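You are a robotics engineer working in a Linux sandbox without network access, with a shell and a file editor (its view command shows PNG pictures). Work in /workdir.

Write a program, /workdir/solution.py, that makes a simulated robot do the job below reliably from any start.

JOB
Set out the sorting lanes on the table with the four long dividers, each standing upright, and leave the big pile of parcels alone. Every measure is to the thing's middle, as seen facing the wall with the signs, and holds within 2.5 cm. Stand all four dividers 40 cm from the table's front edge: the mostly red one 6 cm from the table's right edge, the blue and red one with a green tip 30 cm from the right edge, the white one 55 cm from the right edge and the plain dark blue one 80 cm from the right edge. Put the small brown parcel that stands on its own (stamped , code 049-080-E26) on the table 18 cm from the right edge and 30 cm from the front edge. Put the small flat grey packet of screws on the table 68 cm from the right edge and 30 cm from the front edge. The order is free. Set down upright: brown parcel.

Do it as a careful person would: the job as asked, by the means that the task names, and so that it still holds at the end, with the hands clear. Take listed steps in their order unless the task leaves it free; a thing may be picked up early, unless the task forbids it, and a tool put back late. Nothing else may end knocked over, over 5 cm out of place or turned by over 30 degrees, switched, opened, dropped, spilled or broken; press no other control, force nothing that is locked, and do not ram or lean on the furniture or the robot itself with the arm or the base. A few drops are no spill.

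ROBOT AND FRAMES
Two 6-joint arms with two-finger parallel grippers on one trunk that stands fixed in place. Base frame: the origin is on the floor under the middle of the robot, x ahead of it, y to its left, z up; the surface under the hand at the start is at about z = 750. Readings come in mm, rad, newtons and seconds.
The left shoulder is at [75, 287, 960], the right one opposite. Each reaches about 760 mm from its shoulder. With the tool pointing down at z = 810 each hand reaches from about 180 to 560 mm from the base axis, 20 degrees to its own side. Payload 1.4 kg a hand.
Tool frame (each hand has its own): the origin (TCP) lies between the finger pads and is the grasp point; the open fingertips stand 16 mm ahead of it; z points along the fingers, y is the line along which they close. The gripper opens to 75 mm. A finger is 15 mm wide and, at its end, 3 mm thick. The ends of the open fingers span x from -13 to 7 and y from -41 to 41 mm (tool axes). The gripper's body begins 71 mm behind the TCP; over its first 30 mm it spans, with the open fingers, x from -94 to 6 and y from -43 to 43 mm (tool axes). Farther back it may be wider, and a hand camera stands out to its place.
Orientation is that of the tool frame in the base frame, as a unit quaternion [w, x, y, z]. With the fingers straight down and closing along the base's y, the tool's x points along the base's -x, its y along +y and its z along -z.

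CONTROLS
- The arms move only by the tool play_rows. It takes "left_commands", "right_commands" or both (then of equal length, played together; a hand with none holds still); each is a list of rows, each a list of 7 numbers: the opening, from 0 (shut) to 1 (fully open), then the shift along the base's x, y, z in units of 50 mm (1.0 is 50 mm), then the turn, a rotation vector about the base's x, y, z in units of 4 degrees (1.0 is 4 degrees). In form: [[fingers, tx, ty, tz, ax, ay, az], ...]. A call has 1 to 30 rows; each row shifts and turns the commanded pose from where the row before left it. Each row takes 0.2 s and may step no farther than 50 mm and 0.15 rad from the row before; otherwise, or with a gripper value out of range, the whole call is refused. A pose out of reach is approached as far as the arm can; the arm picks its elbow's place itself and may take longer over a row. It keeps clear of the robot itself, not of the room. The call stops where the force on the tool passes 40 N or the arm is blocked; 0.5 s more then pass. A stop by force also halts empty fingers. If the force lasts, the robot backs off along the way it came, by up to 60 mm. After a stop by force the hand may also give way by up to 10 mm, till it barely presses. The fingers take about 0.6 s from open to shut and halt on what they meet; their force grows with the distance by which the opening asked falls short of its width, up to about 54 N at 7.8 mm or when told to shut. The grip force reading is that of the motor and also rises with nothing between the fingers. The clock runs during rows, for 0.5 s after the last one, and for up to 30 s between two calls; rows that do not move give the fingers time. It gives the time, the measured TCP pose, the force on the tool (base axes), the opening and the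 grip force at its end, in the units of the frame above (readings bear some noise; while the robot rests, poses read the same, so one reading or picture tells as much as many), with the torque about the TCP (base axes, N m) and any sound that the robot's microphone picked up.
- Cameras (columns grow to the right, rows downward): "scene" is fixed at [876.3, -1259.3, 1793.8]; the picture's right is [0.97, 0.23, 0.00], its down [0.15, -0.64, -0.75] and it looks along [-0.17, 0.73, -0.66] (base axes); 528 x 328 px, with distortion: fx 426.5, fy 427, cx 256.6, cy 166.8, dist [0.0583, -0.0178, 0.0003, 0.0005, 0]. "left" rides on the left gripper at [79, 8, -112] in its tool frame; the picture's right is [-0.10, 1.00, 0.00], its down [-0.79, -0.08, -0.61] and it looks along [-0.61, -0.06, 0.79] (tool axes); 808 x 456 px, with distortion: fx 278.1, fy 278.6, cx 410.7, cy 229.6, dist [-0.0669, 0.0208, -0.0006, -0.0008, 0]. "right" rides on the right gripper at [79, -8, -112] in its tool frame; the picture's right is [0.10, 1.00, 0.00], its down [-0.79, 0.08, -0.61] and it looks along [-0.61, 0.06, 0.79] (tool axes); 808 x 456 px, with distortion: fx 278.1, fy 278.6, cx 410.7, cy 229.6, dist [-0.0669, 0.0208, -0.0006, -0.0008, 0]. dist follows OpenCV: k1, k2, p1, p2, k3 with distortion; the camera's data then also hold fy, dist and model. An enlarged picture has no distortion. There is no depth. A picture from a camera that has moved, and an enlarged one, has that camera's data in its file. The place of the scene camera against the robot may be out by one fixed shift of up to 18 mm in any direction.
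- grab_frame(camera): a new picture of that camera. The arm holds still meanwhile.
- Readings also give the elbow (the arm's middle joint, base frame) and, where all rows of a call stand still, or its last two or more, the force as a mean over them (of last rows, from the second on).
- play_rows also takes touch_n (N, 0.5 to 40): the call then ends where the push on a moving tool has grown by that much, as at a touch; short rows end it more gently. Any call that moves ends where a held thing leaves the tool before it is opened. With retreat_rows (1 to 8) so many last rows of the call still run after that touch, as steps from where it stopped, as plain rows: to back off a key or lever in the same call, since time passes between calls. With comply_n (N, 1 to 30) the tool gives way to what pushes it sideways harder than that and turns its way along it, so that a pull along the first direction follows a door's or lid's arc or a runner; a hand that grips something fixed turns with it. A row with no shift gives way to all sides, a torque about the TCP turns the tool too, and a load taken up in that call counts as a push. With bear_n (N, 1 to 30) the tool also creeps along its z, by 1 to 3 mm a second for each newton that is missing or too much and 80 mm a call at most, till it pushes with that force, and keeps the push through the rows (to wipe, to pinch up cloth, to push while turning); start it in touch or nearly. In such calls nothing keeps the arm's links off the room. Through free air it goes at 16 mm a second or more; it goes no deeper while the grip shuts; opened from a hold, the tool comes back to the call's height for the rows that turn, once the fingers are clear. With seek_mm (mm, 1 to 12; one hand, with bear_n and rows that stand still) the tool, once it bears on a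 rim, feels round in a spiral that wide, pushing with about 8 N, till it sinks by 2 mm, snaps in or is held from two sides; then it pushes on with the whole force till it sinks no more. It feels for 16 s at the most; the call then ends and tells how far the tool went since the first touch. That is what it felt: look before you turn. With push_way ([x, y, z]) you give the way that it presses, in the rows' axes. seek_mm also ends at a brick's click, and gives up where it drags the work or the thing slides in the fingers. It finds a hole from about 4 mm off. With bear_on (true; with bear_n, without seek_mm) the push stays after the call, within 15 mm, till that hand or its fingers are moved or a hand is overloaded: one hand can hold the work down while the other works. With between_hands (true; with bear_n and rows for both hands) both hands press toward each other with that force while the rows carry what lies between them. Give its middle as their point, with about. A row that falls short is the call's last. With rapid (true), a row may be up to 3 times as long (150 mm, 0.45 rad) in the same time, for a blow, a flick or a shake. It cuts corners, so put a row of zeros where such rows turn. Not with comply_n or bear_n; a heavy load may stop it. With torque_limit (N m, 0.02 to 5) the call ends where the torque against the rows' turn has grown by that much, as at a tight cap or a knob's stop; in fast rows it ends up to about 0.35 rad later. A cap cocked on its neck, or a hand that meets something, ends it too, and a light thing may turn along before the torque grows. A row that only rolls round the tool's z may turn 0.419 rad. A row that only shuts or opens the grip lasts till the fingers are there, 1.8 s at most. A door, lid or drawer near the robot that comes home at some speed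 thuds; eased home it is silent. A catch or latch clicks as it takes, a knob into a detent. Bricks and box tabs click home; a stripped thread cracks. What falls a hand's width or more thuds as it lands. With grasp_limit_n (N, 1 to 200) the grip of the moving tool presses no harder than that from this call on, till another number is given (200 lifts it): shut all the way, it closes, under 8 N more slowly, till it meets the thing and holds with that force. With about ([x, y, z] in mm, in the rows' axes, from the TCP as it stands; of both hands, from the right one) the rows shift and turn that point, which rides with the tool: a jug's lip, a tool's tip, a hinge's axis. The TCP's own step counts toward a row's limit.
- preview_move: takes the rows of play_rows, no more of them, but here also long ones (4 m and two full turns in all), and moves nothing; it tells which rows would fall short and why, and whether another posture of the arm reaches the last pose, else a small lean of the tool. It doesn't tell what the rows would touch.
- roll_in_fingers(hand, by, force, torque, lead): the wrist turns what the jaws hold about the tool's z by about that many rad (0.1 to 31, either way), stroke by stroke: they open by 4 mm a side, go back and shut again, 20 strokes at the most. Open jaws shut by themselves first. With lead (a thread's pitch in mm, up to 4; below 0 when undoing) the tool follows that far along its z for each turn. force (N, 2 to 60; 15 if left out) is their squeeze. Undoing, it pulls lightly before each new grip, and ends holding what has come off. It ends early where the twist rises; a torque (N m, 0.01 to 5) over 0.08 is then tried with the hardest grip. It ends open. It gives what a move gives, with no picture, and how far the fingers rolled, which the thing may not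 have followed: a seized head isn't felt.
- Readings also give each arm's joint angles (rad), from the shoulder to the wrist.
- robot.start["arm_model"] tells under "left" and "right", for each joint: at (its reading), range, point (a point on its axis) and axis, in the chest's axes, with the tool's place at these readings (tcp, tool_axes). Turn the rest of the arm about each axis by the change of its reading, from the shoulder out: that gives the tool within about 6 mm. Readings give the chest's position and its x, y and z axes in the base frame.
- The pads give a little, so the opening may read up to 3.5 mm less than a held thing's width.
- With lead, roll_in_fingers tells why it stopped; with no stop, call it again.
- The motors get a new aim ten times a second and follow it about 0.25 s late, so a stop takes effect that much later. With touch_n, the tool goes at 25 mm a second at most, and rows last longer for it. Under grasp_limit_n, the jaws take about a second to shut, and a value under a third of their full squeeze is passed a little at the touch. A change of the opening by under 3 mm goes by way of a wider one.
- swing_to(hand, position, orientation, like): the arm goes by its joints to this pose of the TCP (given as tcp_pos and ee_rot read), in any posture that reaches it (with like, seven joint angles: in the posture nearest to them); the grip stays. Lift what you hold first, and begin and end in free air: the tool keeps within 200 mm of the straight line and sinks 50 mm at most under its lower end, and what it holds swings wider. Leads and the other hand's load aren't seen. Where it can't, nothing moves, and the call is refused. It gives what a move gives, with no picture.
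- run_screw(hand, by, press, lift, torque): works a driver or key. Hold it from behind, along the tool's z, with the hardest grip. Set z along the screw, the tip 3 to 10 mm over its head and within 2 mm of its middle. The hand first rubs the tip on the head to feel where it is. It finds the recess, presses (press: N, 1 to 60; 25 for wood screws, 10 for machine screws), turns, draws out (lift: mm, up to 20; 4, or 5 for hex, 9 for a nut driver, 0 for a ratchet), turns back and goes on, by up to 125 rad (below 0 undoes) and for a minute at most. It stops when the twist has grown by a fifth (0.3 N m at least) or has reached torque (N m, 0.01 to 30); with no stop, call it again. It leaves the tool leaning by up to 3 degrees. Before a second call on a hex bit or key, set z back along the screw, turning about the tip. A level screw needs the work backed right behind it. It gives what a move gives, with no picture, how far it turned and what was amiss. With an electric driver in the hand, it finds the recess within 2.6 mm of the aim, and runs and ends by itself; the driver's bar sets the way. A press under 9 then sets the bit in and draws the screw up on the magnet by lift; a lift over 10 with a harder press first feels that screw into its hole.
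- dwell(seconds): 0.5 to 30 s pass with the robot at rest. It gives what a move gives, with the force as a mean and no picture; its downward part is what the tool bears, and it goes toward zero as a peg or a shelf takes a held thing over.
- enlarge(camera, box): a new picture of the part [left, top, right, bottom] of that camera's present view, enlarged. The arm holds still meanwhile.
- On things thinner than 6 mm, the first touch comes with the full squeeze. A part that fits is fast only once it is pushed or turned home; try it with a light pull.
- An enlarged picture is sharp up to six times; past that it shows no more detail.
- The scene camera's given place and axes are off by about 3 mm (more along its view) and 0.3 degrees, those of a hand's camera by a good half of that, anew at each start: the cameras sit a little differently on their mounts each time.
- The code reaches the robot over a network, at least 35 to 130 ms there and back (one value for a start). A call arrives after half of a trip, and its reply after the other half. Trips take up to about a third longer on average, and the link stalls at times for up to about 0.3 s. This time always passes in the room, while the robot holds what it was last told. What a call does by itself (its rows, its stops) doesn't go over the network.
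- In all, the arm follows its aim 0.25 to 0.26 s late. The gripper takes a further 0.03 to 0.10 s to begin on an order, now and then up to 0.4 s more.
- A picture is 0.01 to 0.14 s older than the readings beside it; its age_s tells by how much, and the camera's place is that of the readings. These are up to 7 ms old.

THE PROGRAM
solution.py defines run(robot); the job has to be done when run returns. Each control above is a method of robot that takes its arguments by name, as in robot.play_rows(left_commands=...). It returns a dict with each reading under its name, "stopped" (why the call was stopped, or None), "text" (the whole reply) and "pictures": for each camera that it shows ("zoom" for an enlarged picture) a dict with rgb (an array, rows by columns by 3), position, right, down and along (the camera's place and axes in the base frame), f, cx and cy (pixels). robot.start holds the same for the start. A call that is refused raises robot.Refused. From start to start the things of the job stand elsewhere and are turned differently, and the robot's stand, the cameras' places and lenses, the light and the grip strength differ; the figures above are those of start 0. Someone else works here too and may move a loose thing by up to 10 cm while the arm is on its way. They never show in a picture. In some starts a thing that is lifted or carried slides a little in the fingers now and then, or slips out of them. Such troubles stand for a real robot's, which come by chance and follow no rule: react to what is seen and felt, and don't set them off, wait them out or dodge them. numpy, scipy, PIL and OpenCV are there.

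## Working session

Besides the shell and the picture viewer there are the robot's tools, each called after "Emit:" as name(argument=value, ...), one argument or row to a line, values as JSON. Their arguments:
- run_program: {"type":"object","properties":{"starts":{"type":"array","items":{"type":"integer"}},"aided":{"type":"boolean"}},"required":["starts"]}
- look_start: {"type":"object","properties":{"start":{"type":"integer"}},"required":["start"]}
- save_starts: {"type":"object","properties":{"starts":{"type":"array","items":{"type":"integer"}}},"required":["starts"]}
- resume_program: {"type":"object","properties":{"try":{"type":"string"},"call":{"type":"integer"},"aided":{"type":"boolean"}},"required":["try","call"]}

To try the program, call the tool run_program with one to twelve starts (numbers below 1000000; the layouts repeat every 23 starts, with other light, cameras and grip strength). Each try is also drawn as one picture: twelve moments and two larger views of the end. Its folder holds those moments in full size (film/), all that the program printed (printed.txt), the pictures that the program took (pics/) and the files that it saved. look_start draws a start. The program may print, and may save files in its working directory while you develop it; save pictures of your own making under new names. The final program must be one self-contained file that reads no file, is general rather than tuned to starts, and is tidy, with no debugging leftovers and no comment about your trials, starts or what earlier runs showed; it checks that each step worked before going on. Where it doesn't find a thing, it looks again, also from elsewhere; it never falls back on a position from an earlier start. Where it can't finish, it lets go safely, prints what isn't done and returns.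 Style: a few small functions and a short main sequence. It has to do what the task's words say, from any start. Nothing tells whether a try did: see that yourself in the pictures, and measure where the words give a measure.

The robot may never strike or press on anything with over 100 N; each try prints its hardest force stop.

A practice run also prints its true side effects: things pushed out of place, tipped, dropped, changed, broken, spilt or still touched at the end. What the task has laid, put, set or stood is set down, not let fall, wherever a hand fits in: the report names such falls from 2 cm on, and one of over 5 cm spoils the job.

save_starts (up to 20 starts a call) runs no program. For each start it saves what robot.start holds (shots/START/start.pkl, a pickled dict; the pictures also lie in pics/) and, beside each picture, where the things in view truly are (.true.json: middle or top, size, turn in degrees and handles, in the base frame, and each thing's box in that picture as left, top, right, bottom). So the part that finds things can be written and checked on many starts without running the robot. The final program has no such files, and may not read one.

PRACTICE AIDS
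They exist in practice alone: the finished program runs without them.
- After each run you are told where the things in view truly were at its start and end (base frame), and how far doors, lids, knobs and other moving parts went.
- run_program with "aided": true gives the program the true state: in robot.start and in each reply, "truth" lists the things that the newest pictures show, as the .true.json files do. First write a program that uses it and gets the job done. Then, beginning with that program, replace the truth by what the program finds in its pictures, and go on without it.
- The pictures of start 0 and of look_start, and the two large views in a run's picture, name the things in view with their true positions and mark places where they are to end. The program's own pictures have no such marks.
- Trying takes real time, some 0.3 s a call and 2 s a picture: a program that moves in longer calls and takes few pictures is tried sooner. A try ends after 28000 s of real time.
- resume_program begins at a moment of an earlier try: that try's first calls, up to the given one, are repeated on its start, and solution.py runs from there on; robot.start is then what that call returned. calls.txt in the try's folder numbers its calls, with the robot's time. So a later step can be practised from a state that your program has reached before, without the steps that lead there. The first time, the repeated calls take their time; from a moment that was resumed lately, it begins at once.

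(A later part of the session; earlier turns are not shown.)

```bash
cd /workdir; cat dev/main.py
```

```text
from itertools import product

import cv2
import numpy as np
from scipy.spatial.transform import Rotation

TABLE_Z = 750.0
WOOD, RED, BLUE, GREEN, WHITE, DARK, BROWN, OTHER, UNKNOWN = range(9)
# Per tone, against the table's wood: log red/green, log blue/green, log brightness and its spread.
# The last row is red under a sheen.
TONES = np.array([(0, 0, -0.1, 0.45), (1.1, 0.3, -1.1, 0.6), (-0.22, 1.15, -0.8, 0.6),
                  (-0.65, -0.9, -1.0, 0.6), (-0.14, 0.45, 0.2, 0.45), (-0.18, 0.52, -1.3, 0.45),
                  (0.11, -0.05, -1.15, 0.35), (0.55, 0.65, -0.5, 0.4)], np.float32)
BLOOM = 0.25
GRID_STEP, GRID_PAD = 10, 40
GRID = np.stack(np.meshgrid(np.arange(-100, 1100, GRID_STEP), np.arange(-750, 750, GRID_STEP), indexing="ij"), -1)
# How far a fit may correct a pose: three shifts (mm) and three turns (rad).
SCENE_SPREAD = (10, 10, 10, 0.005, 0.005, 0.005)
HAND_SPREAD = (5, 5, 4, 0.05, 0.05, 0.05)
FLAT_SPREAD = (40, 40, 1e-3, 1e-6, 1e-6, 0.2)
LOOSE_SPREAD = (40, 40, 20, 0.1, 0.1, 0.2)
COARSE, FINE = (50, 35, 20, 10, 5), (10, 5, 3)
OPEN = 75.0
SAFE_Z = 875.0
PLATE = (166.0, 432.0)  # the front and the half width of the robot's base plate
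CAGE_GAP, CAGE_Z, CAGE_PITCH = 7.0, 792.0, 22.0
LEG, NEARBY = 70.0, 150.0
LYING_Z = TABLE_Z + 21


def turn(roll=0.0, pitch=0.0, yaw=0.0):
    return Rotation.from_euler("xyz", [roll, pitch, yaw], degrees=True).as_matrix()


def tool(pitch=0.0, yaw=0.0, roll=0.0):
    """The hand pointing down, its fingers swung forward by `pitch`, rolled about x and turned by `yaw`."""
    return turn(roll, 0, yaw) @ turn(pitch=180 - pitch)


def gripper(opening):
    """The corners of the two fingers and of the gripper's body, in the tool frame."""
    rings = [(-10, 4, 17), (-40, 12, -20), (-80, 24, -58), (-94, 24, -72)]
    fingers = [[(x, side * (opening / 2 + y), z) for back, thick, z in rings for x in (back, 7) for y in (0, thick)] for side in (-1, 1)]
    return [np.array(part) for part in (*fingers, [(x, y, z) for x in (-94, 7) for y in (-45, 45) for z in (-66, -140)])]


def heading(axis):
    """The direction of a two-ended axis on the table, from -90 to 90 degrees."""
    return (np.degrees(np.arctan2(axis[1], axis[0])) + 90) % 180 - 90


def tone_maps(rgb):
    """For each pixel, how likely it is of each tone; the table's wood is the white balance."""
    image = cv2.GaussianBlur(rgb.astype(np.float32), (0, 0), 0.6)
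    r, g, b = image.transpose(2, 0, 1)
    wood = (r > g) & (r < 1.45 * g) & (b < 0.8 * g) & (g > 20)
    wood &= g > np.percentile(g[wood], 30)
    logs = np.log(image + 4)
    logs -= np.median(logs[wood], 0)
    u, v, light = logs[..., :1] - logs[..., 1:2], logs[..., 2:] - logs[..., 1:2], logs.mean(2, keepdims=True)
    far = ((u - TONES[:, 0]) ** 2 + (v - TONES[:, 1]) ** 2) / 0.17 ** 2 + ((light - TONES[:, 2]) / TONES[:, 3]) ** 2
    odds = np.exp(-0.5 * (far - far.min(2, keepdims=True)))
    odds[..., RED] += odds[..., -1]
    return odds[..., :-1] / odds[..., :-1].sum(2, keepdims=True)


def sample(image, uv):
    return cv2.remap(image, np.clip(uv, -9, 9999).astype(np.float32), None, cv2.INTER_LINEAR)


def entry(box, eye, slope):
    """How far along each ray it enters the box; infinite where it misses."""
    a, b = (box[0:6:2] - eye)[:, None] * slope, (box[1:6:2] - eye)[:, None] * slope
    enter, leave = np.minimum(a, b).max(0), np.maximum(a, b).min(0)
    return np.where((enter <= leave) & (leave > 0), enter, np.inf)


class Body:
    """A pose (R, t) that a fit may correct by about `spread`."""

    def put(self, R, t, spread=FLAT_SPREAD):
        self.R, self.t, self.spread, self.fix = R, np.array(t, float), np.array(spread, float), np.zeros(6)
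        return self

    def nudge(self, step):
        self.R, self.t = Rotation.from_rotvec(step[3:]).as_matrix() @ self.R, self.t + step[:3]
        self.fix = self.fix + step


class View(Body):
    """One picture, undistorted and sorted into tones, with its camera's pose."""

    def __init__(self, picture, spread):
        self.K = np.array([[picture["f"], 0, picture["cx"]], [0, picture.get("fy", picture["f"]), picture["cy"]], [0, 0, 1]])
        rgb = cv2.undistort(np.ascontiguousarray(picture["rgb"]), self.K, np.array(picture.get("dist", np.zeros(5)), float))
        self.tones, self.rgb = tone_maps(rgb), cv2.GaussianBlur(rgb.astype(np.float32), (0, 0), 0.5)
        self.stride = 2 if spread == SCENE_SPREAD else 5
        self.pixels = np.stack(np.meshgrid(*[np.arange(0, n, self.stride) for n in rgb.shape[1::-1]]), -1)
        axes = np.array([picture["right"], picture["down"], picture["along"]]).T
        self.put(Rotation.from_matrix(axes).as_matrix(), picture["position"], spread)

    def project(self, points):
        p = (points - self.t) @ self.R @ self.K.T
        depth = np.maximum(p[..., 2:], 1e-3)
        return p[..., :2] / depth, depth[..., 0]

    def cast(self, uv, things):
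        """The tone and the thing (its number, or -1) that the model shows at these pixels."""
        rays = np.c_[uv, np.ones(len(uv))] @ (self.R @ np.linalg.inv(self.K)).T
        nearest, tone, owner = np.full(len(uv), np.inf), np.full(len(uv), OTHER), np.full(len(uv), -1)
        for number, thing in enumerate(things):
            eye, slope = thing.local(self.t), 1 / (thing.R.T @ rays.T + 1e-9)
            near = np.flatnonzero(entry(thing.hull, eye, slope) < nearest)
            for box in thing.boxes(eye):
                depth = entry(box, eye, slope[:, near])
                hit = depth < nearest[near]
                nearest[near[hit]], tone[near[hit]], owner[near[hit]] = depth[hit], box[6], number
        return tone, owner

    def evidence(self, known):
        """Per sampled pixel, what speaks for each tone where no known thing is. White counts over the table only."""
        tones = self.tones[::self.stride, ::self.stride]
        shown = self.cast(self.pixels.reshape(-1, 2), known)[0].reshape(tones.shape[:2] + (1,))
        free = (shown == WOOD) | (shown == OTHER) & (np.arange(OTHER) != WHITE)
        return (tones - 0.4 * (tones[..., :1] + tones[..., BROWN:])) * free


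class Thing(Body):
    """Boxes (x from, to, y from, to, z from, to, tone) about its middle. The faces are what a search looks for."""

    def __init__(self, name, faces, trim=(), mirrored=False, patch=None):
        self.name, self.parts, self.face_count, self.mirrored = name, np.array([*faces, *trim], float), len(faces), mirrored
        self.hull = np.c_[self.parts[:, 0:6:2].min(0), self.parts[:, 1:6:2].max(0)].ravel()
        self.found, self.patch, self.top = False, patch, np.zeros(3)

    def local(self, points):
        return (points - self.t) @ self.R

    @property
    def yaw(self):
        return heading(self.R[:, 0])

    @property
    def upright(self):
        return self.R[2, 2] > 0.9

    def outline(self, t, yaw, span=None):
        """The corners of its outline on the table for this place and turn, or of a strip with another span."""
        (x0, x1), (y0, y1) = self.hull[:2], span or (self.hull[2:4] if self.upright else self.hull[4:])
        return np.array([(x0, y0), (x1, y0), (x1, y1), (x0, y1)]) @ turn(yaw=yaw)[:2, :2].T + t[:2]

    def boxes(self, eye):
        if self.mirrored and eye[1] > 0:
            return self.parts[:, [1, 0, 2, 3, 4, 5, 6]] * [-1, -1, 1, 1, 1, 1, 1]
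        return self.parts

    def marks(self, side):
        """Points spread over the faces, with their tones, as seen from this side of the thing."""
        for face in self.boxes((0, side, 0))[:self.face_count]:
            spans = [np.linspace(low, high, 2 * int(np.sqrt(high - low) / 2.5) + 1)[1::2] if high - low > 20
                     else [(low + high) / 2] for low, high in face[:6].reshape(3, 2)]
            for point in np.stack(np.meshgrid(*spans), -1).reshape(-1, 3):
                yield point, int(face[6])

    def edges(self, eye):
        """Points along the boxes' edges and the edges' directions, in the base frame."""
        points, ways = [np.zeros((0, 3))], [np.zeros((0, 3))]
        for box in self.boxes(self.local(eye)):
            limits = box[:6].reshape(3, 2)
            for axis, (low, high) in enumerate(limits):
                if high - low > 20 and box[6] != UNKNOWN:
                    along = np.linspace(low, high, int(np.sqrt(high - low)) + 2)[1:-1]
                    grid = np.meshgrid(*[along if k == axis else limits[k] for k in range(3)])
                    points.append(np.stack(grid, -1).reshape(-1, 3))
                    ways.append(np.tile(np.eye(3)[axis], (len(points[-1]), 1)))
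        return np.vstack(points) @ self.R.T + self.t, np.vstack(ways) @ self.R.T


def divider(name, *bands, patch=None):
    """A board between two end plates. Its bands (end, tone) run left to right on either face. A plain one shows
    its top only by a darker patch: (x from, to, z), the steps to lighter strips, and the weights of the colours."""
    starts = [-360] + [end for end, _ in bands]
    faces = [(start, end, -2.5, 2.5, -37.3, 33.5, tone) for start, (end, tone) in zip(starts, bands)]
    trim = [(-360, 360, -2.5, 2.5, 33.5, 34, WHITE)]
    for side in (-1, 1):
        trim += [(side * 363 - 3, side * 363 + 3, -21, 21, -36, 36, WHITE),
                 (side * 366 - 0.1, side * 366 + 0.1, -20, 20, -35, 35, UNKNOWN)]
    return Thing(name, faces, trim, mirrored=True, patch=patch)


def match_edges(view, things, thing, reach):
    """Where the picture shows the thing's edges within `reach` mm: model points, image normals, pixels."""
    points, ways = thing.edges(view.t)
    uv, depth = view.project(points)
    along = view.project(points + ways)[0] - uv
    normals = along[:, ::-1] * [1, -1] / (np.linalg.norm(along, axis=1, keepdims=True) + 1e-9)
    keep = (depth > 40) & (uv > 3).all(1) & (uv < np.array(view.tones.shape[1::-1]) - 4).all(1)
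    points, uv, depth, normals = points[keep], uv[keep], depth[keep], normals[keep]
    tones, owners = (part.reshape(2, -1) for part in view.cast(np.r_[uv - 0.5 * normals, uv + 0.5 * normals], things))
    tones[tones == BROWN] = WOOD
    keep = (tones[0] != tones[1]) & (tones != UNKNOWN).all(0) & (owners == things.index(thing)).any(0)
    points, uv, depth, normals, tones = points[keep], uv[keep], depth[keep], normals[keep], tones[:, keep]
    if not len(points):
        return points, normals, uv
    reach = np.clip(reach * view.K[0, 0] / depth, 2.5, 45)[:, None]
    steps = np.arange(-int(reach.max()) - 3, int(reach.max()) + 4)
    seen = sample(view.tones, uv[:, None] + steps[:, None] * normals[:, None])
    seen[..., WOOD] += seen[..., BROWN]
    sides = [np.take_along_axis(seen, np.minimum(tone, BROWN)[:, None, None], 2)[..., 0] for tone in tones]
    for k in (0, 1):
        sides[k] = np.where((tones[k] == OTHER)[:, None], seen[..., :DARK].sum(2) - sides[1 - k], sides[k])
    rise = cv2.filter2D(sides[1] - sides[0], -1, np.array([[-0.4, -0.6, 0, 0.6, 0.4]], np.float32))
    best = np.where(np.abs(steps) <= reach, rise - 0.3 * np.abs(steps) / reach, -9).argmax(1)
    good = rise[np.arange(len(best)), best] > 1.1
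    uv = uv + steps[best, None] * normals
    fine = np.arange(-2.5, 2.6, 0.5)
    colours = sample(view.rgb, uv[:, None] + fine[:, None] * normals[:, None])
    change = ((colours[:, 2:] - colours[:, :-2]) * (colours[:, -3:-2] - colours[:, 2:3])).sum(2)
    weights = np.maximum(change - 0.6 * change.max(1, keepdims=True), 1e-6)
    bloom = BLOOM * np.diff((tones == WHITE) * 1.0, axis=0)[0]
    uv = uv + (weights @ fine[1:-1] / weights.sum(1) + bloom)[:, None] * normals
    return points[good], normals[good], uv[good]


def fit(views, things, free, reaches):
    """Correct the free views and things till the model's edges lie on those in the pictures."""
    for reach in reaches:
        matches = [(view, thing, *match_edges(view, things, thing, reach))
                   for view in views for thing in things if view in free or thing in free]
        matches = [(view, thing, thing.local(points), normals, found) for view, thing, points, normals, found in matches]
        for scale in (reach / 3, reach / 6, reach / 12):
            spread = np.concatenate([body.spread for body in free])
            normal, pull = np.diag(spread ** -2.0), -np.concatenate([body.fix for body in free]) / spread ** 2
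            for view, thing, points, normals, found in matches:
                points = points @ thing.R.T + thing.t
                uv, depth = view.project(points)
                miss = ((found - uv) * normals).sum(1)
                slope = (normals @ view.K[:2] - (normals * uv).sum(1)[:, None] * [0, 0, 1]) @ view.R.T / depth[:, None]
                jacobian = np.zeros((len(miss), len(free), 6))
                for body, sign in ((thing, 1), (view, -1)):
                    if body in free:
                        jacobian[:, free.index(body)] = sign * np.c_[slope, np.cross(points - body.t, slope)]
                jacobian = jacobian.reshape(len(miss), 6 * len(free))
                weight = 0.1 / (np.maximum(scale * view.K[0, 0] / depth, 0.7) ** 2 + miss ** 2)
                normal += jacobian.T @ (jacobian * weight[:, None])
                pull += jacobian.T @ (weight * miss)
            for body, step in zip(free, np.linalg.solve(normal, pull).reshape(-1, 6)):
                body.nudge(step)


def support(views, others, thing):
    """How well the pictures bear out the thing's pose: a score, and the share of its pixels that agree."""
    hits, misses = [], 20.0
    for view in views:
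        inside = view.cast(view.pixels.reshape(-1, 2), [thing])[1].reshape(view.pixels.shape[:2]) == 0
        uv = view.pixels[cv2.dilate(inside.astype(np.uint8), np.ones((5, 5))) > 0]
        shown, owner = view.cast(uv, others + [thing])
        tones = view.tones[uv[:, 1], uv[:, 0]]
        own, around = (owner == len(others)) & (shown != WOOD) & (shown < OTHER), shown == WOOD
        own &= (shown != WHITE) | (view.cast(uv, others)[0] < OTHER)
        agree = tones[own, shown[own]]
        hits += [*np.bincount(shown[own], agree, OTHER)]
        misses += (1 - agree - tones[own, DARK]).sum() + tones[around, RED:DARK].sum()
    share = sum(hits) / (sum(hits) + misses)
    return np.sqrt(hits).sum() * share ** 2, share


def agreement(view, things):
    """The share of the pixels of the modelled boards and labels that the picture bears out."""
    shown = view.cast(view.pixels.reshape(-1, 2), things)[0]
    own = np.flatnonzero((shown > WOOD) & (shown < DARK))
    tones = view.tones[::view.stride, ::view.stride].reshape(-1, OTHER)[own]
    return tones[np.arange(len(own)), shown[own]].sum() / (1 + (1 - tones[:, DARK]).sum())


def refit(view, things):
    """Play in the wrist can turn a camera by degrees: if a view fits badly, fit it afresh from poses round about."""
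    R, t = view.R, view.t
    results = [(agreement(view, things) + 0.03, R, t)]
    for roll, pitch in ((0, 0), (4, 0), (-4, 0), (0, 5), (0, -5)):
        if max(result[0] for result in results) < 0.8:
< truncated lines 283-528 >
... self.things if not (place and thing.found)], np.inf):
                break

    def goal(self, thing):
        t = self.table.t + self.table.R @ (*self.goals[thing], thing.t[2] - TABLE_Z)
        if thing.mirrored:
            t[0] += np.clip(PLATE[0] + 366 - t[0], 0, 12)
        return t

    def placed(self, thing):
        if not (thing.found and thing.upright):
            return False
        miss = np.abs(self.goal(thing) - thing.t).max()
        return miss < 8 and abs(thing.yaw - self.table.yaw) < 4 if thing.mirrored else miss < 12

    def clearance(self, thing, outline):
        """The least gap on the table between this outline and all things but the one."""
        return min((gap(outline, other.outline(other.t, other.yaw)) for other in self.known(but=thing)[2:]), default=np.inf)

    def fits(self, thing, t):
        """Whether the parcel or the packet can be set down here, with room for the fingers."""
        return self.table.local(t)[1] > 60 and self.clearance(thing, thing.outline(t, self.table.yaw)) > 25

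    def free(self, thing, t, yaw):
        """Whether the thing can go straight to this pose without coming nearer to the others than it may."""
        gaps = [self.clearance(thing, thing.outline(thing.t + share * (t - thing.t), thing.yaw + share * (yaw - thing.yaw)))
                for share in np.linspace(0, 1, 20)]
        return min(gaps[1:]) > np.clip(gaps[0] - 2, -12, 4)

    def elbow_room(self, thing, t, R, opening):
        """How near the hand, at this pose, comes to the other things and to the robot's base plate."""
        parts = gripper(opening) + [np.array([(x, y, -95) for x in (55, 100) for y in (-25, 25)])]
        points = np.vstack([(part[:, None] + part).reshape(-1, 3) / 2 for part in parts]) @ R.T + t
        others = [(other.local(points), other.hull + (other is self.plate) * np.array([0, 14, 0, 0, 0, 0]))
                  for other in self.known(but=thing) if other is not self.table]
        return min(np.maximum(hull[0::2] - local, local - hull[1::2]).max(1).min() for local, hull in others)

    def choose(self, thing, opening, spots, poses):
        """A hand, and the first of the spots whose poses are well within its reach and clear of the other things."""
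        options = []
        for rank, spot in enumerate(spots):
            clear = min(self.elbow_room(thing, t, R, opening) for t, R in poses(spot))
            for hand in self.hands:
                stretch = min(hand.stretch(np.array([*t[:2], z]), R) for t, R in poses(spot) for z in (t[2], SAFE_Z + 20))
                options.append(((min(clear, stretch, 6), -rank, stretch), hand, spot))
        return max(options, key=lambda option: option[0])[1:]


def gap(one, other):
    """The gap between two rectangles along their best separating side; below zero they overlap."""
    axes = np.vstack([np.diff(one[:3], axis=0), np.diff(other[:3], axis=0)])
    axes = axes / np.linalg.norm(axes, axis=1, keepdims=True)
    a, b = one @ axes.T, other @ axes.T
    return np.maximum(a.min(0) - b.max(0), b.min(0) - a.max(0)).max()


def straddle(room, hand, thing, grip, opening):
    """Bring the open fingers down beside the thing, to the pose that grip() gives for it as it now lies."""
    hand.jaws(opening, grasp_limit_n=200)
    height, low, clear = SAFE_Z + 20, False, min(room.elbow_room(thing, *grip(), opening), 0)
    for _ in range(7):
        t, R = grip()
        hand.go(np.array([*t[:2], height]), R)
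        if not room.look([thing]) or room.elbow_room(thing, *grip(), opening) < clear - 5:
            break
        t, R = grip()
        near = np.linalg.norm((t - hand.t)[:2]) < 12
        if near and low and hand.go(np.array([*t[:2], height]), R, 1.0):
            hand.move(t, R, pace=10, touch_n=14)
            if hand.t[2] < t[2] + 22 and hand.go(t, R) and room.look([thing]) and np.abs(grip()[0] - hand.t).max() < 10:
                return True
            near = False
        height, low = t[2] + 60 if near else SAFE_Z, near
        hand.rise(height)
    return False


def carry(room, thing, place):
    """Pick the parcel or the packet up, only just off the table if the way is free, and set it down at this place."""
    def grip():
        return thing.t + (0, 0, 15), tool(10, thing.yaw)

    hand, _ = room.choose(thing, OPEN, [None], lambda _: [grip(), (place, tool(10))])
    if not straddle(room, hand, thing, grip, OPEN):
        return
    if thing is room.packet:
        # The fingertips must get under the bag's seam, so they go down to the table.
        hand.touch_down()
    hand.jaws(0, grasp_limit_n=18)
    if hand.width > 30:
        lift = np.array([0, 0, 16 if room.free(thing, place, room.table.yaw) else 100])
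        spin = turn(yaw=room.table.yaw - thing.yaw)
        origin, (t, R) = (hand.t, hand.R), (place + spin @ (hand.t - thing.t), spin @ hand.R)
        if hand.go(hand.t + lift, hand.R, pace=10) and hand.go(t + lift, R, pace=15):
            thing.put(spin @ thing.R, place)
        elif hand.width > 30:
            t, R = origin
            hand.go(t + lift, R, pace=15)
        if hand.width > 30:
            hand.go(t - (0, 0, 1), R, pace=8)
    hand.jaws(OPEN)


def next_leg(room, board):
    """The next pose on a standing divider's way: straight for its place, else ahead or sideways first."""
    miss, yaw = room.goal(board) - board.t, board.yaw + np.clip(room.table.yaw - board.yaw, -8, 8)
    if np.abs(miss).max() < 5 and abs(room.table.yaw - board.yaw) < 2:
        return None
    near_end = board.t - turn(yaw=board.yaw) @ (366, 0, 0)
    if abs(near_end[1]) > PLATE[1] - 20 and abs(board.t[1] + miss[1]) < PLATE[1] - 60:
        short = PLATE[0] + 22 - near_end[0]
        miss = short * np.array([1, 0.25 * np.sign(near_end[1]), 0]) if short > 8 else np.array([max(miss[0], 0), miss[1], 0])
    for way in (miss, miss * (1, 0, 0), miss * (0, 1, 0)):
        leg = way * min(1, LEG / max(np.linalg.norm(way), 1))
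        if (way is miss or np.linalg.norm(leg) > 5) and room.free(board, board.t + leg, yaw):
            return board.t + leg, yaw
    return None


def drag(hand, board, t, yaw, play):
    """One leg with the board between the fingers. It follows lengthwise, and its far end sideways, only while
    a twist of the hand takes up its play and wedges it; so each leg ahead or back also swings the far end a little."""
    held = (hand.t - board.t) @ turn(yaw=board.yaw)
    ahead, aside, _ = (t - board.t) @ turn(yaw=board.yaw)
    far = aside + 366 * np.radians(yaw - board.yaw)
    swing = np.copysign(max(abs(far) * (abs(far) > 8), max(0.25 * abs(ahead), 6) * (abs(ahead) > 4)), far)
    yaw += np.degrees((swing - far) / 366)
    twist = np.sign(swing) * play
    hand.move(hand.t, tool(CAGE_PITCH, board.yaw + twist), pace=8)
    place = t + turn(yaw=yaw) @ (held[0], held[1], min(hand.t[2], CAGE_Z) - t[2])
    hand.move(place, tool(CAGE_PITCH, yaw + twist), pace=12)
    board.put(turn(yaw=yaw), t)


def slide(room, board):
    """Slide a standing divider between nearly shut fingers, which hold it upright without squeezing the thin board."""
    def pose(along, t, yaw):
        return t + turn(yaw=yaw) @ (along, 0, CAGE_Z - t[2]), tool(CAGE_PITCH, yaw)

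    ends = (board.t, board.yaw), (room.goal(board), room.table.yaw)
    hand, along = room.choose(board, 30, range(-120, -300, -20), lambda along: [pose(along, *end) for end in ends])
    if not straddle(room, hand, board, lambda: pose(along, board.t, board.yaw), 30):
        return
    for wider in range(14, 22):
        # The jaws stop within a millimetre of their order; the board needs the narrow end of that.
        hand.jaws(wider)
        hand.jaws(CAGE_GAP)
        if hand.width < CAGE_GAP - 0.2:
            break
    play = np.clip(3.2 + 2.8 * (hand.width - 5.9), 3, 5)
    for _ in range(10):
        leg, held = next_leg(room, board), (hand.t - board.t) @ turn(yaw=board.yaw)
        if leg is None or abs(held[1]) > 15 or abs(held[0] - along) > 60:
            break
        drag(hand, board, *leg, play)
        if not (room.look([board]) and board.upright):
            break
        play = np.clip((play + np.degrees(abs(hand.R[:, 1] @ board.R[:, 0]))) / 2 + 0.4, 2, 8)
    hand.move(hand.t, tool(CAGE_PITCH, board.yaw), pace=8)
    hand.jaws(30)


def lying_frame(board):
    """The axes of a lying divider: along it away from the robot, to its left, and up from its face."""
    along, up = board.R[:, 0] * np.sign(board.R[0, 0]), board.R[:, 1] * np.sign(board.R[2, 1])
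    return np.array([along, np.cross(up, along), up]).T


def free_lane(room, board):
    """Where a lying divider can be stood up, between the things to the right and left of its near end:
    it lands beyond its foot, and the hand leans out beyond its top edge."""
    near_end = board.t - 366 * lying_frame(board)[:, 0]
    spans = [(other.t[1], other.outline(other.t, other.yaw)[:, 1]) for other in room.known(but=board)[2:]]
    right, left = (95, 160) if board.R[1, 2] > 0 else (160, 95)
    least = max([span.max() + right for y, span in spans if y < near_end[1]] + [room.table.t[1] + 95])
    most = min([span.min() - left for y, span in spans if y > near_end[1]] + [room.table.t[1] + 1000])
    y = np.clip(board.t[1], least + 5, most - 5) if least + 10 < most else (least + most) / 2
    return np.array([max(room.goal(board)[0], PLATE[0] + 390), y, LYING_Z])


def lay_out(room, board):
    """Take a fallen divider across its width, draw it onto the table and lay it flat in a free lane."""
    def pose(along, side, roll, outward):
        # The jaws are hardly wider than the board: one finger goes down beside it first, and the hand rolls about that.
        frame = lying_frame(board)
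        R = frame @ tool(15, 0, -side * roll)
        tip = board.t + frame @ (along, side * (OPEN / 2 + outward), -10)
        tip[2] = max(tip[2], TABLE_Z + 4)
        return tip - R @ (0, side * OPEN / 2, 16), R

    def bring(x, z, roll=0, slope=0):
        frame = turn(roll, -slope, room.table.yaw)
        return hand.go((x, lane[1], z) + frame @ held, frame @ grip, pace=10)

    lane = free_lane(room, board)
    spots = [(along, side) for along in range(0, -200, -20) for side in (-1, 1)]
    hand, spot = room.choose(board, OPEN, spots, lambda spot: [pose(*spot, 15, 8), pose(*spot, 0, -6), (lane + (spot[0], 0, 30), tool(15))])
    if not straddle(room, hand, board, lambda: pose(*spot, 15, 8), OPEN):
        return
    hand.go(*pose(*spot, 15, -3), pace=5)
    hand.move(*pose(*spot, 0, -6), pace=8)
    hand.touch_down()
    hand.jaws(0, grasp_limit_n=14)
    if hand.width > 62 and room.look([board]):
        frame = lying_frame(board)
        near_end = board.t - 366 * frame[:, 0]
        held, face = (hand.t - near_end) @ frame, frame.T @ board.R
        grip = tool(np.degrees(np.arcsin(frame[:, 0] @ hand.R[:, 2])))
        start, end = max(near_end[0], room.table.t[0] - 45), lane[0] - 366
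        # An overhanging end plate must pass, square and level, between the table's edge and the robot's base plate.
        done = (bring(start, max(near_end[2] + 5, LYING_Z - 6), slope=np.degrees(frame[2, 0]))
                and any(bring(start, LYING_Z + 14, roll) and bring(end, LYING_Z + 14, roll) for roll in (0, 3, -3))
                and bring(end, LYING_Z - 1))
        if not done:
            hand.touch_down(hand.t[2] - LYING_Z)
        frame = hand.R @ grip.T
        board.put(frame @ face, hand.t + frame @ ((366, 0, 0) - held), LOOSE_SPREAD)
    hand.jaws(OPEN)


def roll_up(room, board):
    """Put a finger under the top edge of a lying divider and roll it onto its feet, between the open fingers."""
    def pose(along, tilt, inward):
        lane, R = turn(yaw=board.yaw), tool(CAGE_PITCH, board.yaw, -side * min(tilt, 48))
        foot = np.array([*board.t[:2], TABLE_Z]) + lane @ (along, -36 * side, 0)
        top = foot + lane @ turn(-side * tilt) @ (0, -21 * side, 72)
        return top + R @ (0, -15 * side, 3) - lane @ (0, inward * side, 0), R

    side = np.sign(board.R[1, 2])
    board.put(turn(-90 * side, 0, board.yaw), (*board.t[:2], LYING_Z))
    hand, along = room.choose(board, 36, range(0, -200, -20), lambda along: [pose(along, 90, -28), pose(along, 0, 8)])
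    if not straddle(room, hand, board, lambda: pose(along, 90, -28), 36):
        return
    hand.touch_down()
    skim = hand.t[2] + 5
    if all(hand.go(np.array([*t[:2], skim]), R, 2.0, pace=6) for t, R in (pose(along, 90, -28), pose(along, 90, 5))):
        if all(hand.move(*pose(along, tilt, 8), pace=8) for tilt in (75, 60, 45, 30, 15, 0)):
            board.put(turn(yaw=board.yaw), (board.t[0], board.t[1] - 65 * side, TABLE_Z + 36))


def parking(room, thing, board):
    """If the parcel or the packet hinders this divider: its own place, or else the nearest one that is out of the way."""
    def space(t):
        return min(gap(thing.outline(t, room.table.yaw), board.outline(stop, board.yaw)) for stop in stops)

    stops = np.linspace(board.t, room.goal(board) if board.upright else board.t, 8)
    if not thing.found or space(thing.t) > 25:
        return None
    ahead = room.table.t[0] + 190
    places = [room.goal(thing)] + [np.array([ahead, thing.t[1] + way * step, thing.t[2]]) for step in range(0, 300, 10) for way in (1, -1)]
    return next((t for t in places if space(t) > 45 and room.fits(thing, t)), None)


def next_step(room, thing):
    """What can be done now to bring the thing nearer to its place, if anything: a step and what it works on."""
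    if not thing.found or room.placed(thing):
        return None
    if not thing.mirrored:
        return (carry, thing, room.goal(thing)) if room.fits(thing, room.goal(thing)) else None
    if thing.upright and next_leg(room, thing):
        return slide, thing
    for small in (room.parcel, room.packet):
        place = parking(room, small, thing)
        if place is not None:
            return carry, small, place
    if thing.upright:
        return None
    near_end = thing.t - 366 * lying_frame(thing)[:, 0]
    settled = near_end[0] > max(room.table.t[0], PLATE[0]) + 8 and abs(thing.t[2] - LYING_Z) < 8
    return roll_up if settled and abs(free_lane(room, thing)[1] - thing.t[1]) < 15 and abs(thing.yaw) < 8 else lay_out, thing


def run(robot):
    room = Room(robot)
    tries = dict.fromkeys(room.goals, 0)
    try:
        room.survey()
        while True:
            room.look_around()
            steps = (next_step(room, thing) for thing in room.goals)
            step, *work = next((step for step in steps if step and tries[step[1]] < 8), [None])
            if not step:
                break
            tries[work[0]] += 1
            step(room, *work)
    except robot.Refused as refusal:
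        print(f"Stopped, because a move was refused: {refusal}")
        for hand in room.hands:
            hand.let_go()
    for thing in room.goals:
        if not room.placed(thing):
            print(f"Not done: the {thing.name} is not at its place.")
```

```bash
cd /workdir; cat dev/wrap.py; cat dev/brief.py; cat dev/evl.py; cat solution.py; ls runs | tail -30; nproc
```

```text
"""Debug wrapper: logs what the program does against the truth (aided runs only)."""
import sys,time,pickle,os,traceback; sys.path.insert(0,'/workdir/dev')
import numpy as np, cv2
import main
from main import *
np.set_printoptions(precision=0,suppress=True,linewidth=200)
LOG=None; TRUTH={}; N=[0]
def log(*a): print(*a,file=LOG,flush=True)
class Proxy:
    def __init__(s,r): s.r=r; s.start=r.start; s.Refused=r.Refused; s.pics={}
    def __getattr__(s,k):
        f=getattr(s.r,k)
        def g(**kw):
            rep=f(**kw); N[0]+=1
            if k=='grab_frame':
                s.pics[kw['camera']]=rep['pictures'][kw['camera']]
                TRUTH[kw['camera']]=rep.get('truth') or []
            elif rep.get('stopped'): log('      STOP',N[0],'touch' if 'as much as was asked' in rep['stopped'] else rep['stopped'][:150])
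            if k!='grab_frame':
                s.last=rep
                for l in rep['text'].split('\n'):
                    if 'sound' in l.lower() or 'heard' in l.lower(): log('      SOUND',l)
            return rep
        return g
def true(thing):
    key={'parcel':'parcel','packet':'screw packet','green-tipped divider':'green-tipped divider'}.get(thing.name,'divider')
    c=[t for T in TRUTH.values() for t in T if t['name']==key and 'centre' in t]
    return min(c,key=lambda t:np.linalg.norm(t['centre']-thing.t)) if c else None
def desc(room,t):
    tr=true(t); s=f"{t.name[:5]} {t.t} {t.yaw:.1f} sh{getattr(t,'share',0):.2f}{'' if t.found else ' LOST'}{'' if t.upright else ' LYING'}"
    if tr: s+=f" e{t.t-room.off-tr['centre']} ey{(t.yaw-tr['yaw']-(90 if t.mirrored else 0)+90)%180-90:.1f} tilt{tr['tilt']}"
    return s
def patch(obj,name,after=None,before=None):
    f=getattr(obj,name)
    def g(*a,**k):
        if before: before(*a,**k)
        r=f(*a,**k)
        if after: after(r,*a,**k)
        return r
    setattr(obj,name,g)
def a_survey(r,room):
    room.off=np.zeros(3); e=[t.t-true(t)['centre'] for t in room.things if true(t)]
    if e: room.off=np.median(e,0)*[1,1,0]
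    log('survey table',room.table.t,f'{room.table.yaw:.2f}','off',room.off); [log('  ',desc(room,t)) for t in room.things]
def hd(h):
    y=heading(h.R[:,1])%180-90; return f"{h.side[0]} {np.array2string(h.t,precision=1)} y{y:.1f} w{h.width:.1f}"
def state(room):
    return dict(things=[(t.found,t.R,t.t,t.spread) for t in [room.table]+room.things],scene=(room.scene.R,room.scene.t),off=room.off,
      hands=[{k:v for k,v in vars(h).items() if k!='robot'} for h in room.hands])
BEFORE=[None]
def b_look(room,things,*a): BEFORE[0]=state(room)
def a_look(r,room,things,*a):
    os.makedirs('looks',exist_ok=True)
    pickle.dump(dict(BEFORE[0],focus=[room.things.index(t) for t in things],pics=room.robot.pics,truth=TRUTH,after=state(room)),open(f'looks/{N[0]:03d}.pkl','wb'))
    for t,(fd,R,p,sp) in zip(room.things,BEFORE[0]['things'][1:]):
        if t not in things and np.abs(t.t-p).max()>6: log('   MOVED',p,desc(room,t))
    if len(things)==1:
        h=min(room.hands,key=lambda h:h.t[2]); log(f'  look#{N[0]}',desc(room,things[0]),'|',hd(h))
    else:
        log(f'look#{N[0]}', ' '.join(f"{t.name[:3]}{(room.goal(t)-t.t)[:2]}{'' if t.found else 'LOST'}{'' if t.upright else 'LYING'}" for t in things))
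        for t in things:
            tr=true(t)
            if tr and np.abs(t.t-room.off-tr['centre']).max()>7: log('   BAD',desc(room,t))
def a_move(r,h,t,R=None,*a,**k):
    if VERBOSE and h.t[2]<870 or 'touch_n' in k: log(f'    move#{N[0]}',np.array(t),'err',h.t-t,'T' if 'touch_n' in k else '','F',np.array(h.robot.last[h.side+'_wrist_force']),f'w{h.width:.1f}')
VERBOSE=False
def run(robot,body=None):
    global LOG; LOG=open('log.txt','w'); t0=time.time()
    patch(Room,'survey',a_survey); patch(Room,'look',a_look,b_look); patch(Hand,'move',a_move)
    patch(Hand,'jaws',lambda r,h,o,**k: o<10 and log('    jaws',o,'->',hd(h)))
    for n in ('slide','carry','lay_out','roll_up'):
        if hasattr(main,n): patch(main,n,before=lambda room,thing,*a,n=n: log(n.upper(),thing.name,'goal',room.goal(thing),*a))
    try: (body or main.run)(Proxy(robot))
    except Exception: log(traceback.format_exc()); raise
    log(f'done {time.time()-t0:.0f}s')
"""Short digest of a run's log."""
import sys,re,glob
for d in sorted(glob.glob(f'/workdir/runs/{sys.argv[1]}_start*'),key=lambda d:int(d.split('start')[-1])):
    try: L=open(d+'/log.txt').read().split('\n')
    except OSError: continue
    out=[];n=0
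    for l in L:
        if re.match('SLIDE|CARRY|LAY_|ROLL_',l):
            if out: out[-1]+=f':{n}'
            out.append(l.split()[0][:2].lower()+'-'+l.split()[1][:4]);n=0
        elif l.startswith('  look'): n+=1
    if out: out[-1]+=f':{n}'
    odd=[l.strip()[:110] for l in L if re.search('MOVED|STOP|SOUND|BAD|LOST|Error|Refused',l) and 'touch' not in l]
    print(d.split('/')[-1],' '.join(out),L[-2][:20]); [print('     ',o) for o in odd[:int(sys.argv[2]) if len(sys.argv)>2 else 4]]
"""Replay stored looks; print the outliers against the truth."""
import sys,pickle,glob; sys.path.insert(0,'/workdir/dev')
from replay import *
fs=sorted(f for p in sys.argv[3:] for f in glob.glob(f'runs/{p}/looks/*.pkl'))[int(sys.argv[1])::int(sys.argv[2])]; E=[]
for f in fs:
    room,focus=restore(f)
    if not all(t.found for t in focus[:1]) and len(focus)==1: room.look(focus,np.inf)
    else: room.look(focus,*[np.inf]*(len(focus)>1))
    for t in room.things:
        tr=wrap.true(t)
        if not tr: continue
        e=t.t-room.off-tr['centre']; ey=(t.yaw-tr['yaw']-(90 if t.mirrored else 0)+90)%180-90 if t.upright else 0
        if t in focus: E.append([room.things.index(t),*e,ey,t.share])
        if np.abs(e).max()>9 or abs(ey)>5 or not t.found: print(f[5:-4],'F' if t in focus else '-',wrap.desc(room,t))
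E=np.array(E); np.set_printoptions(precision=1)
for k in range(6): print(k,(E[:,0]==k).sum(),np.percentile(np.abs(E[E[:,0]==k,1:5]),95,axis=0),np.percentile(E[E[:,0]==k,5],[1,10]).round(2).tolist())
import sys; sys.path.insert(0,"/workdir/dev")
from wrap import run
031_start21
031_start4
032_start19
033_start19
033_start21
033_start27
033_start42
033_start58
034_start0
034_start10
034_start11
034_start12
034_start19
034_start21
034_start4
034_start9
035_start13
035_start14
035_start15
035_start16
035_start17
035_start18
035_start20
035_start22
035_start27
035_start42
035_start44
035_start58
036_start17
036_start4
2
```

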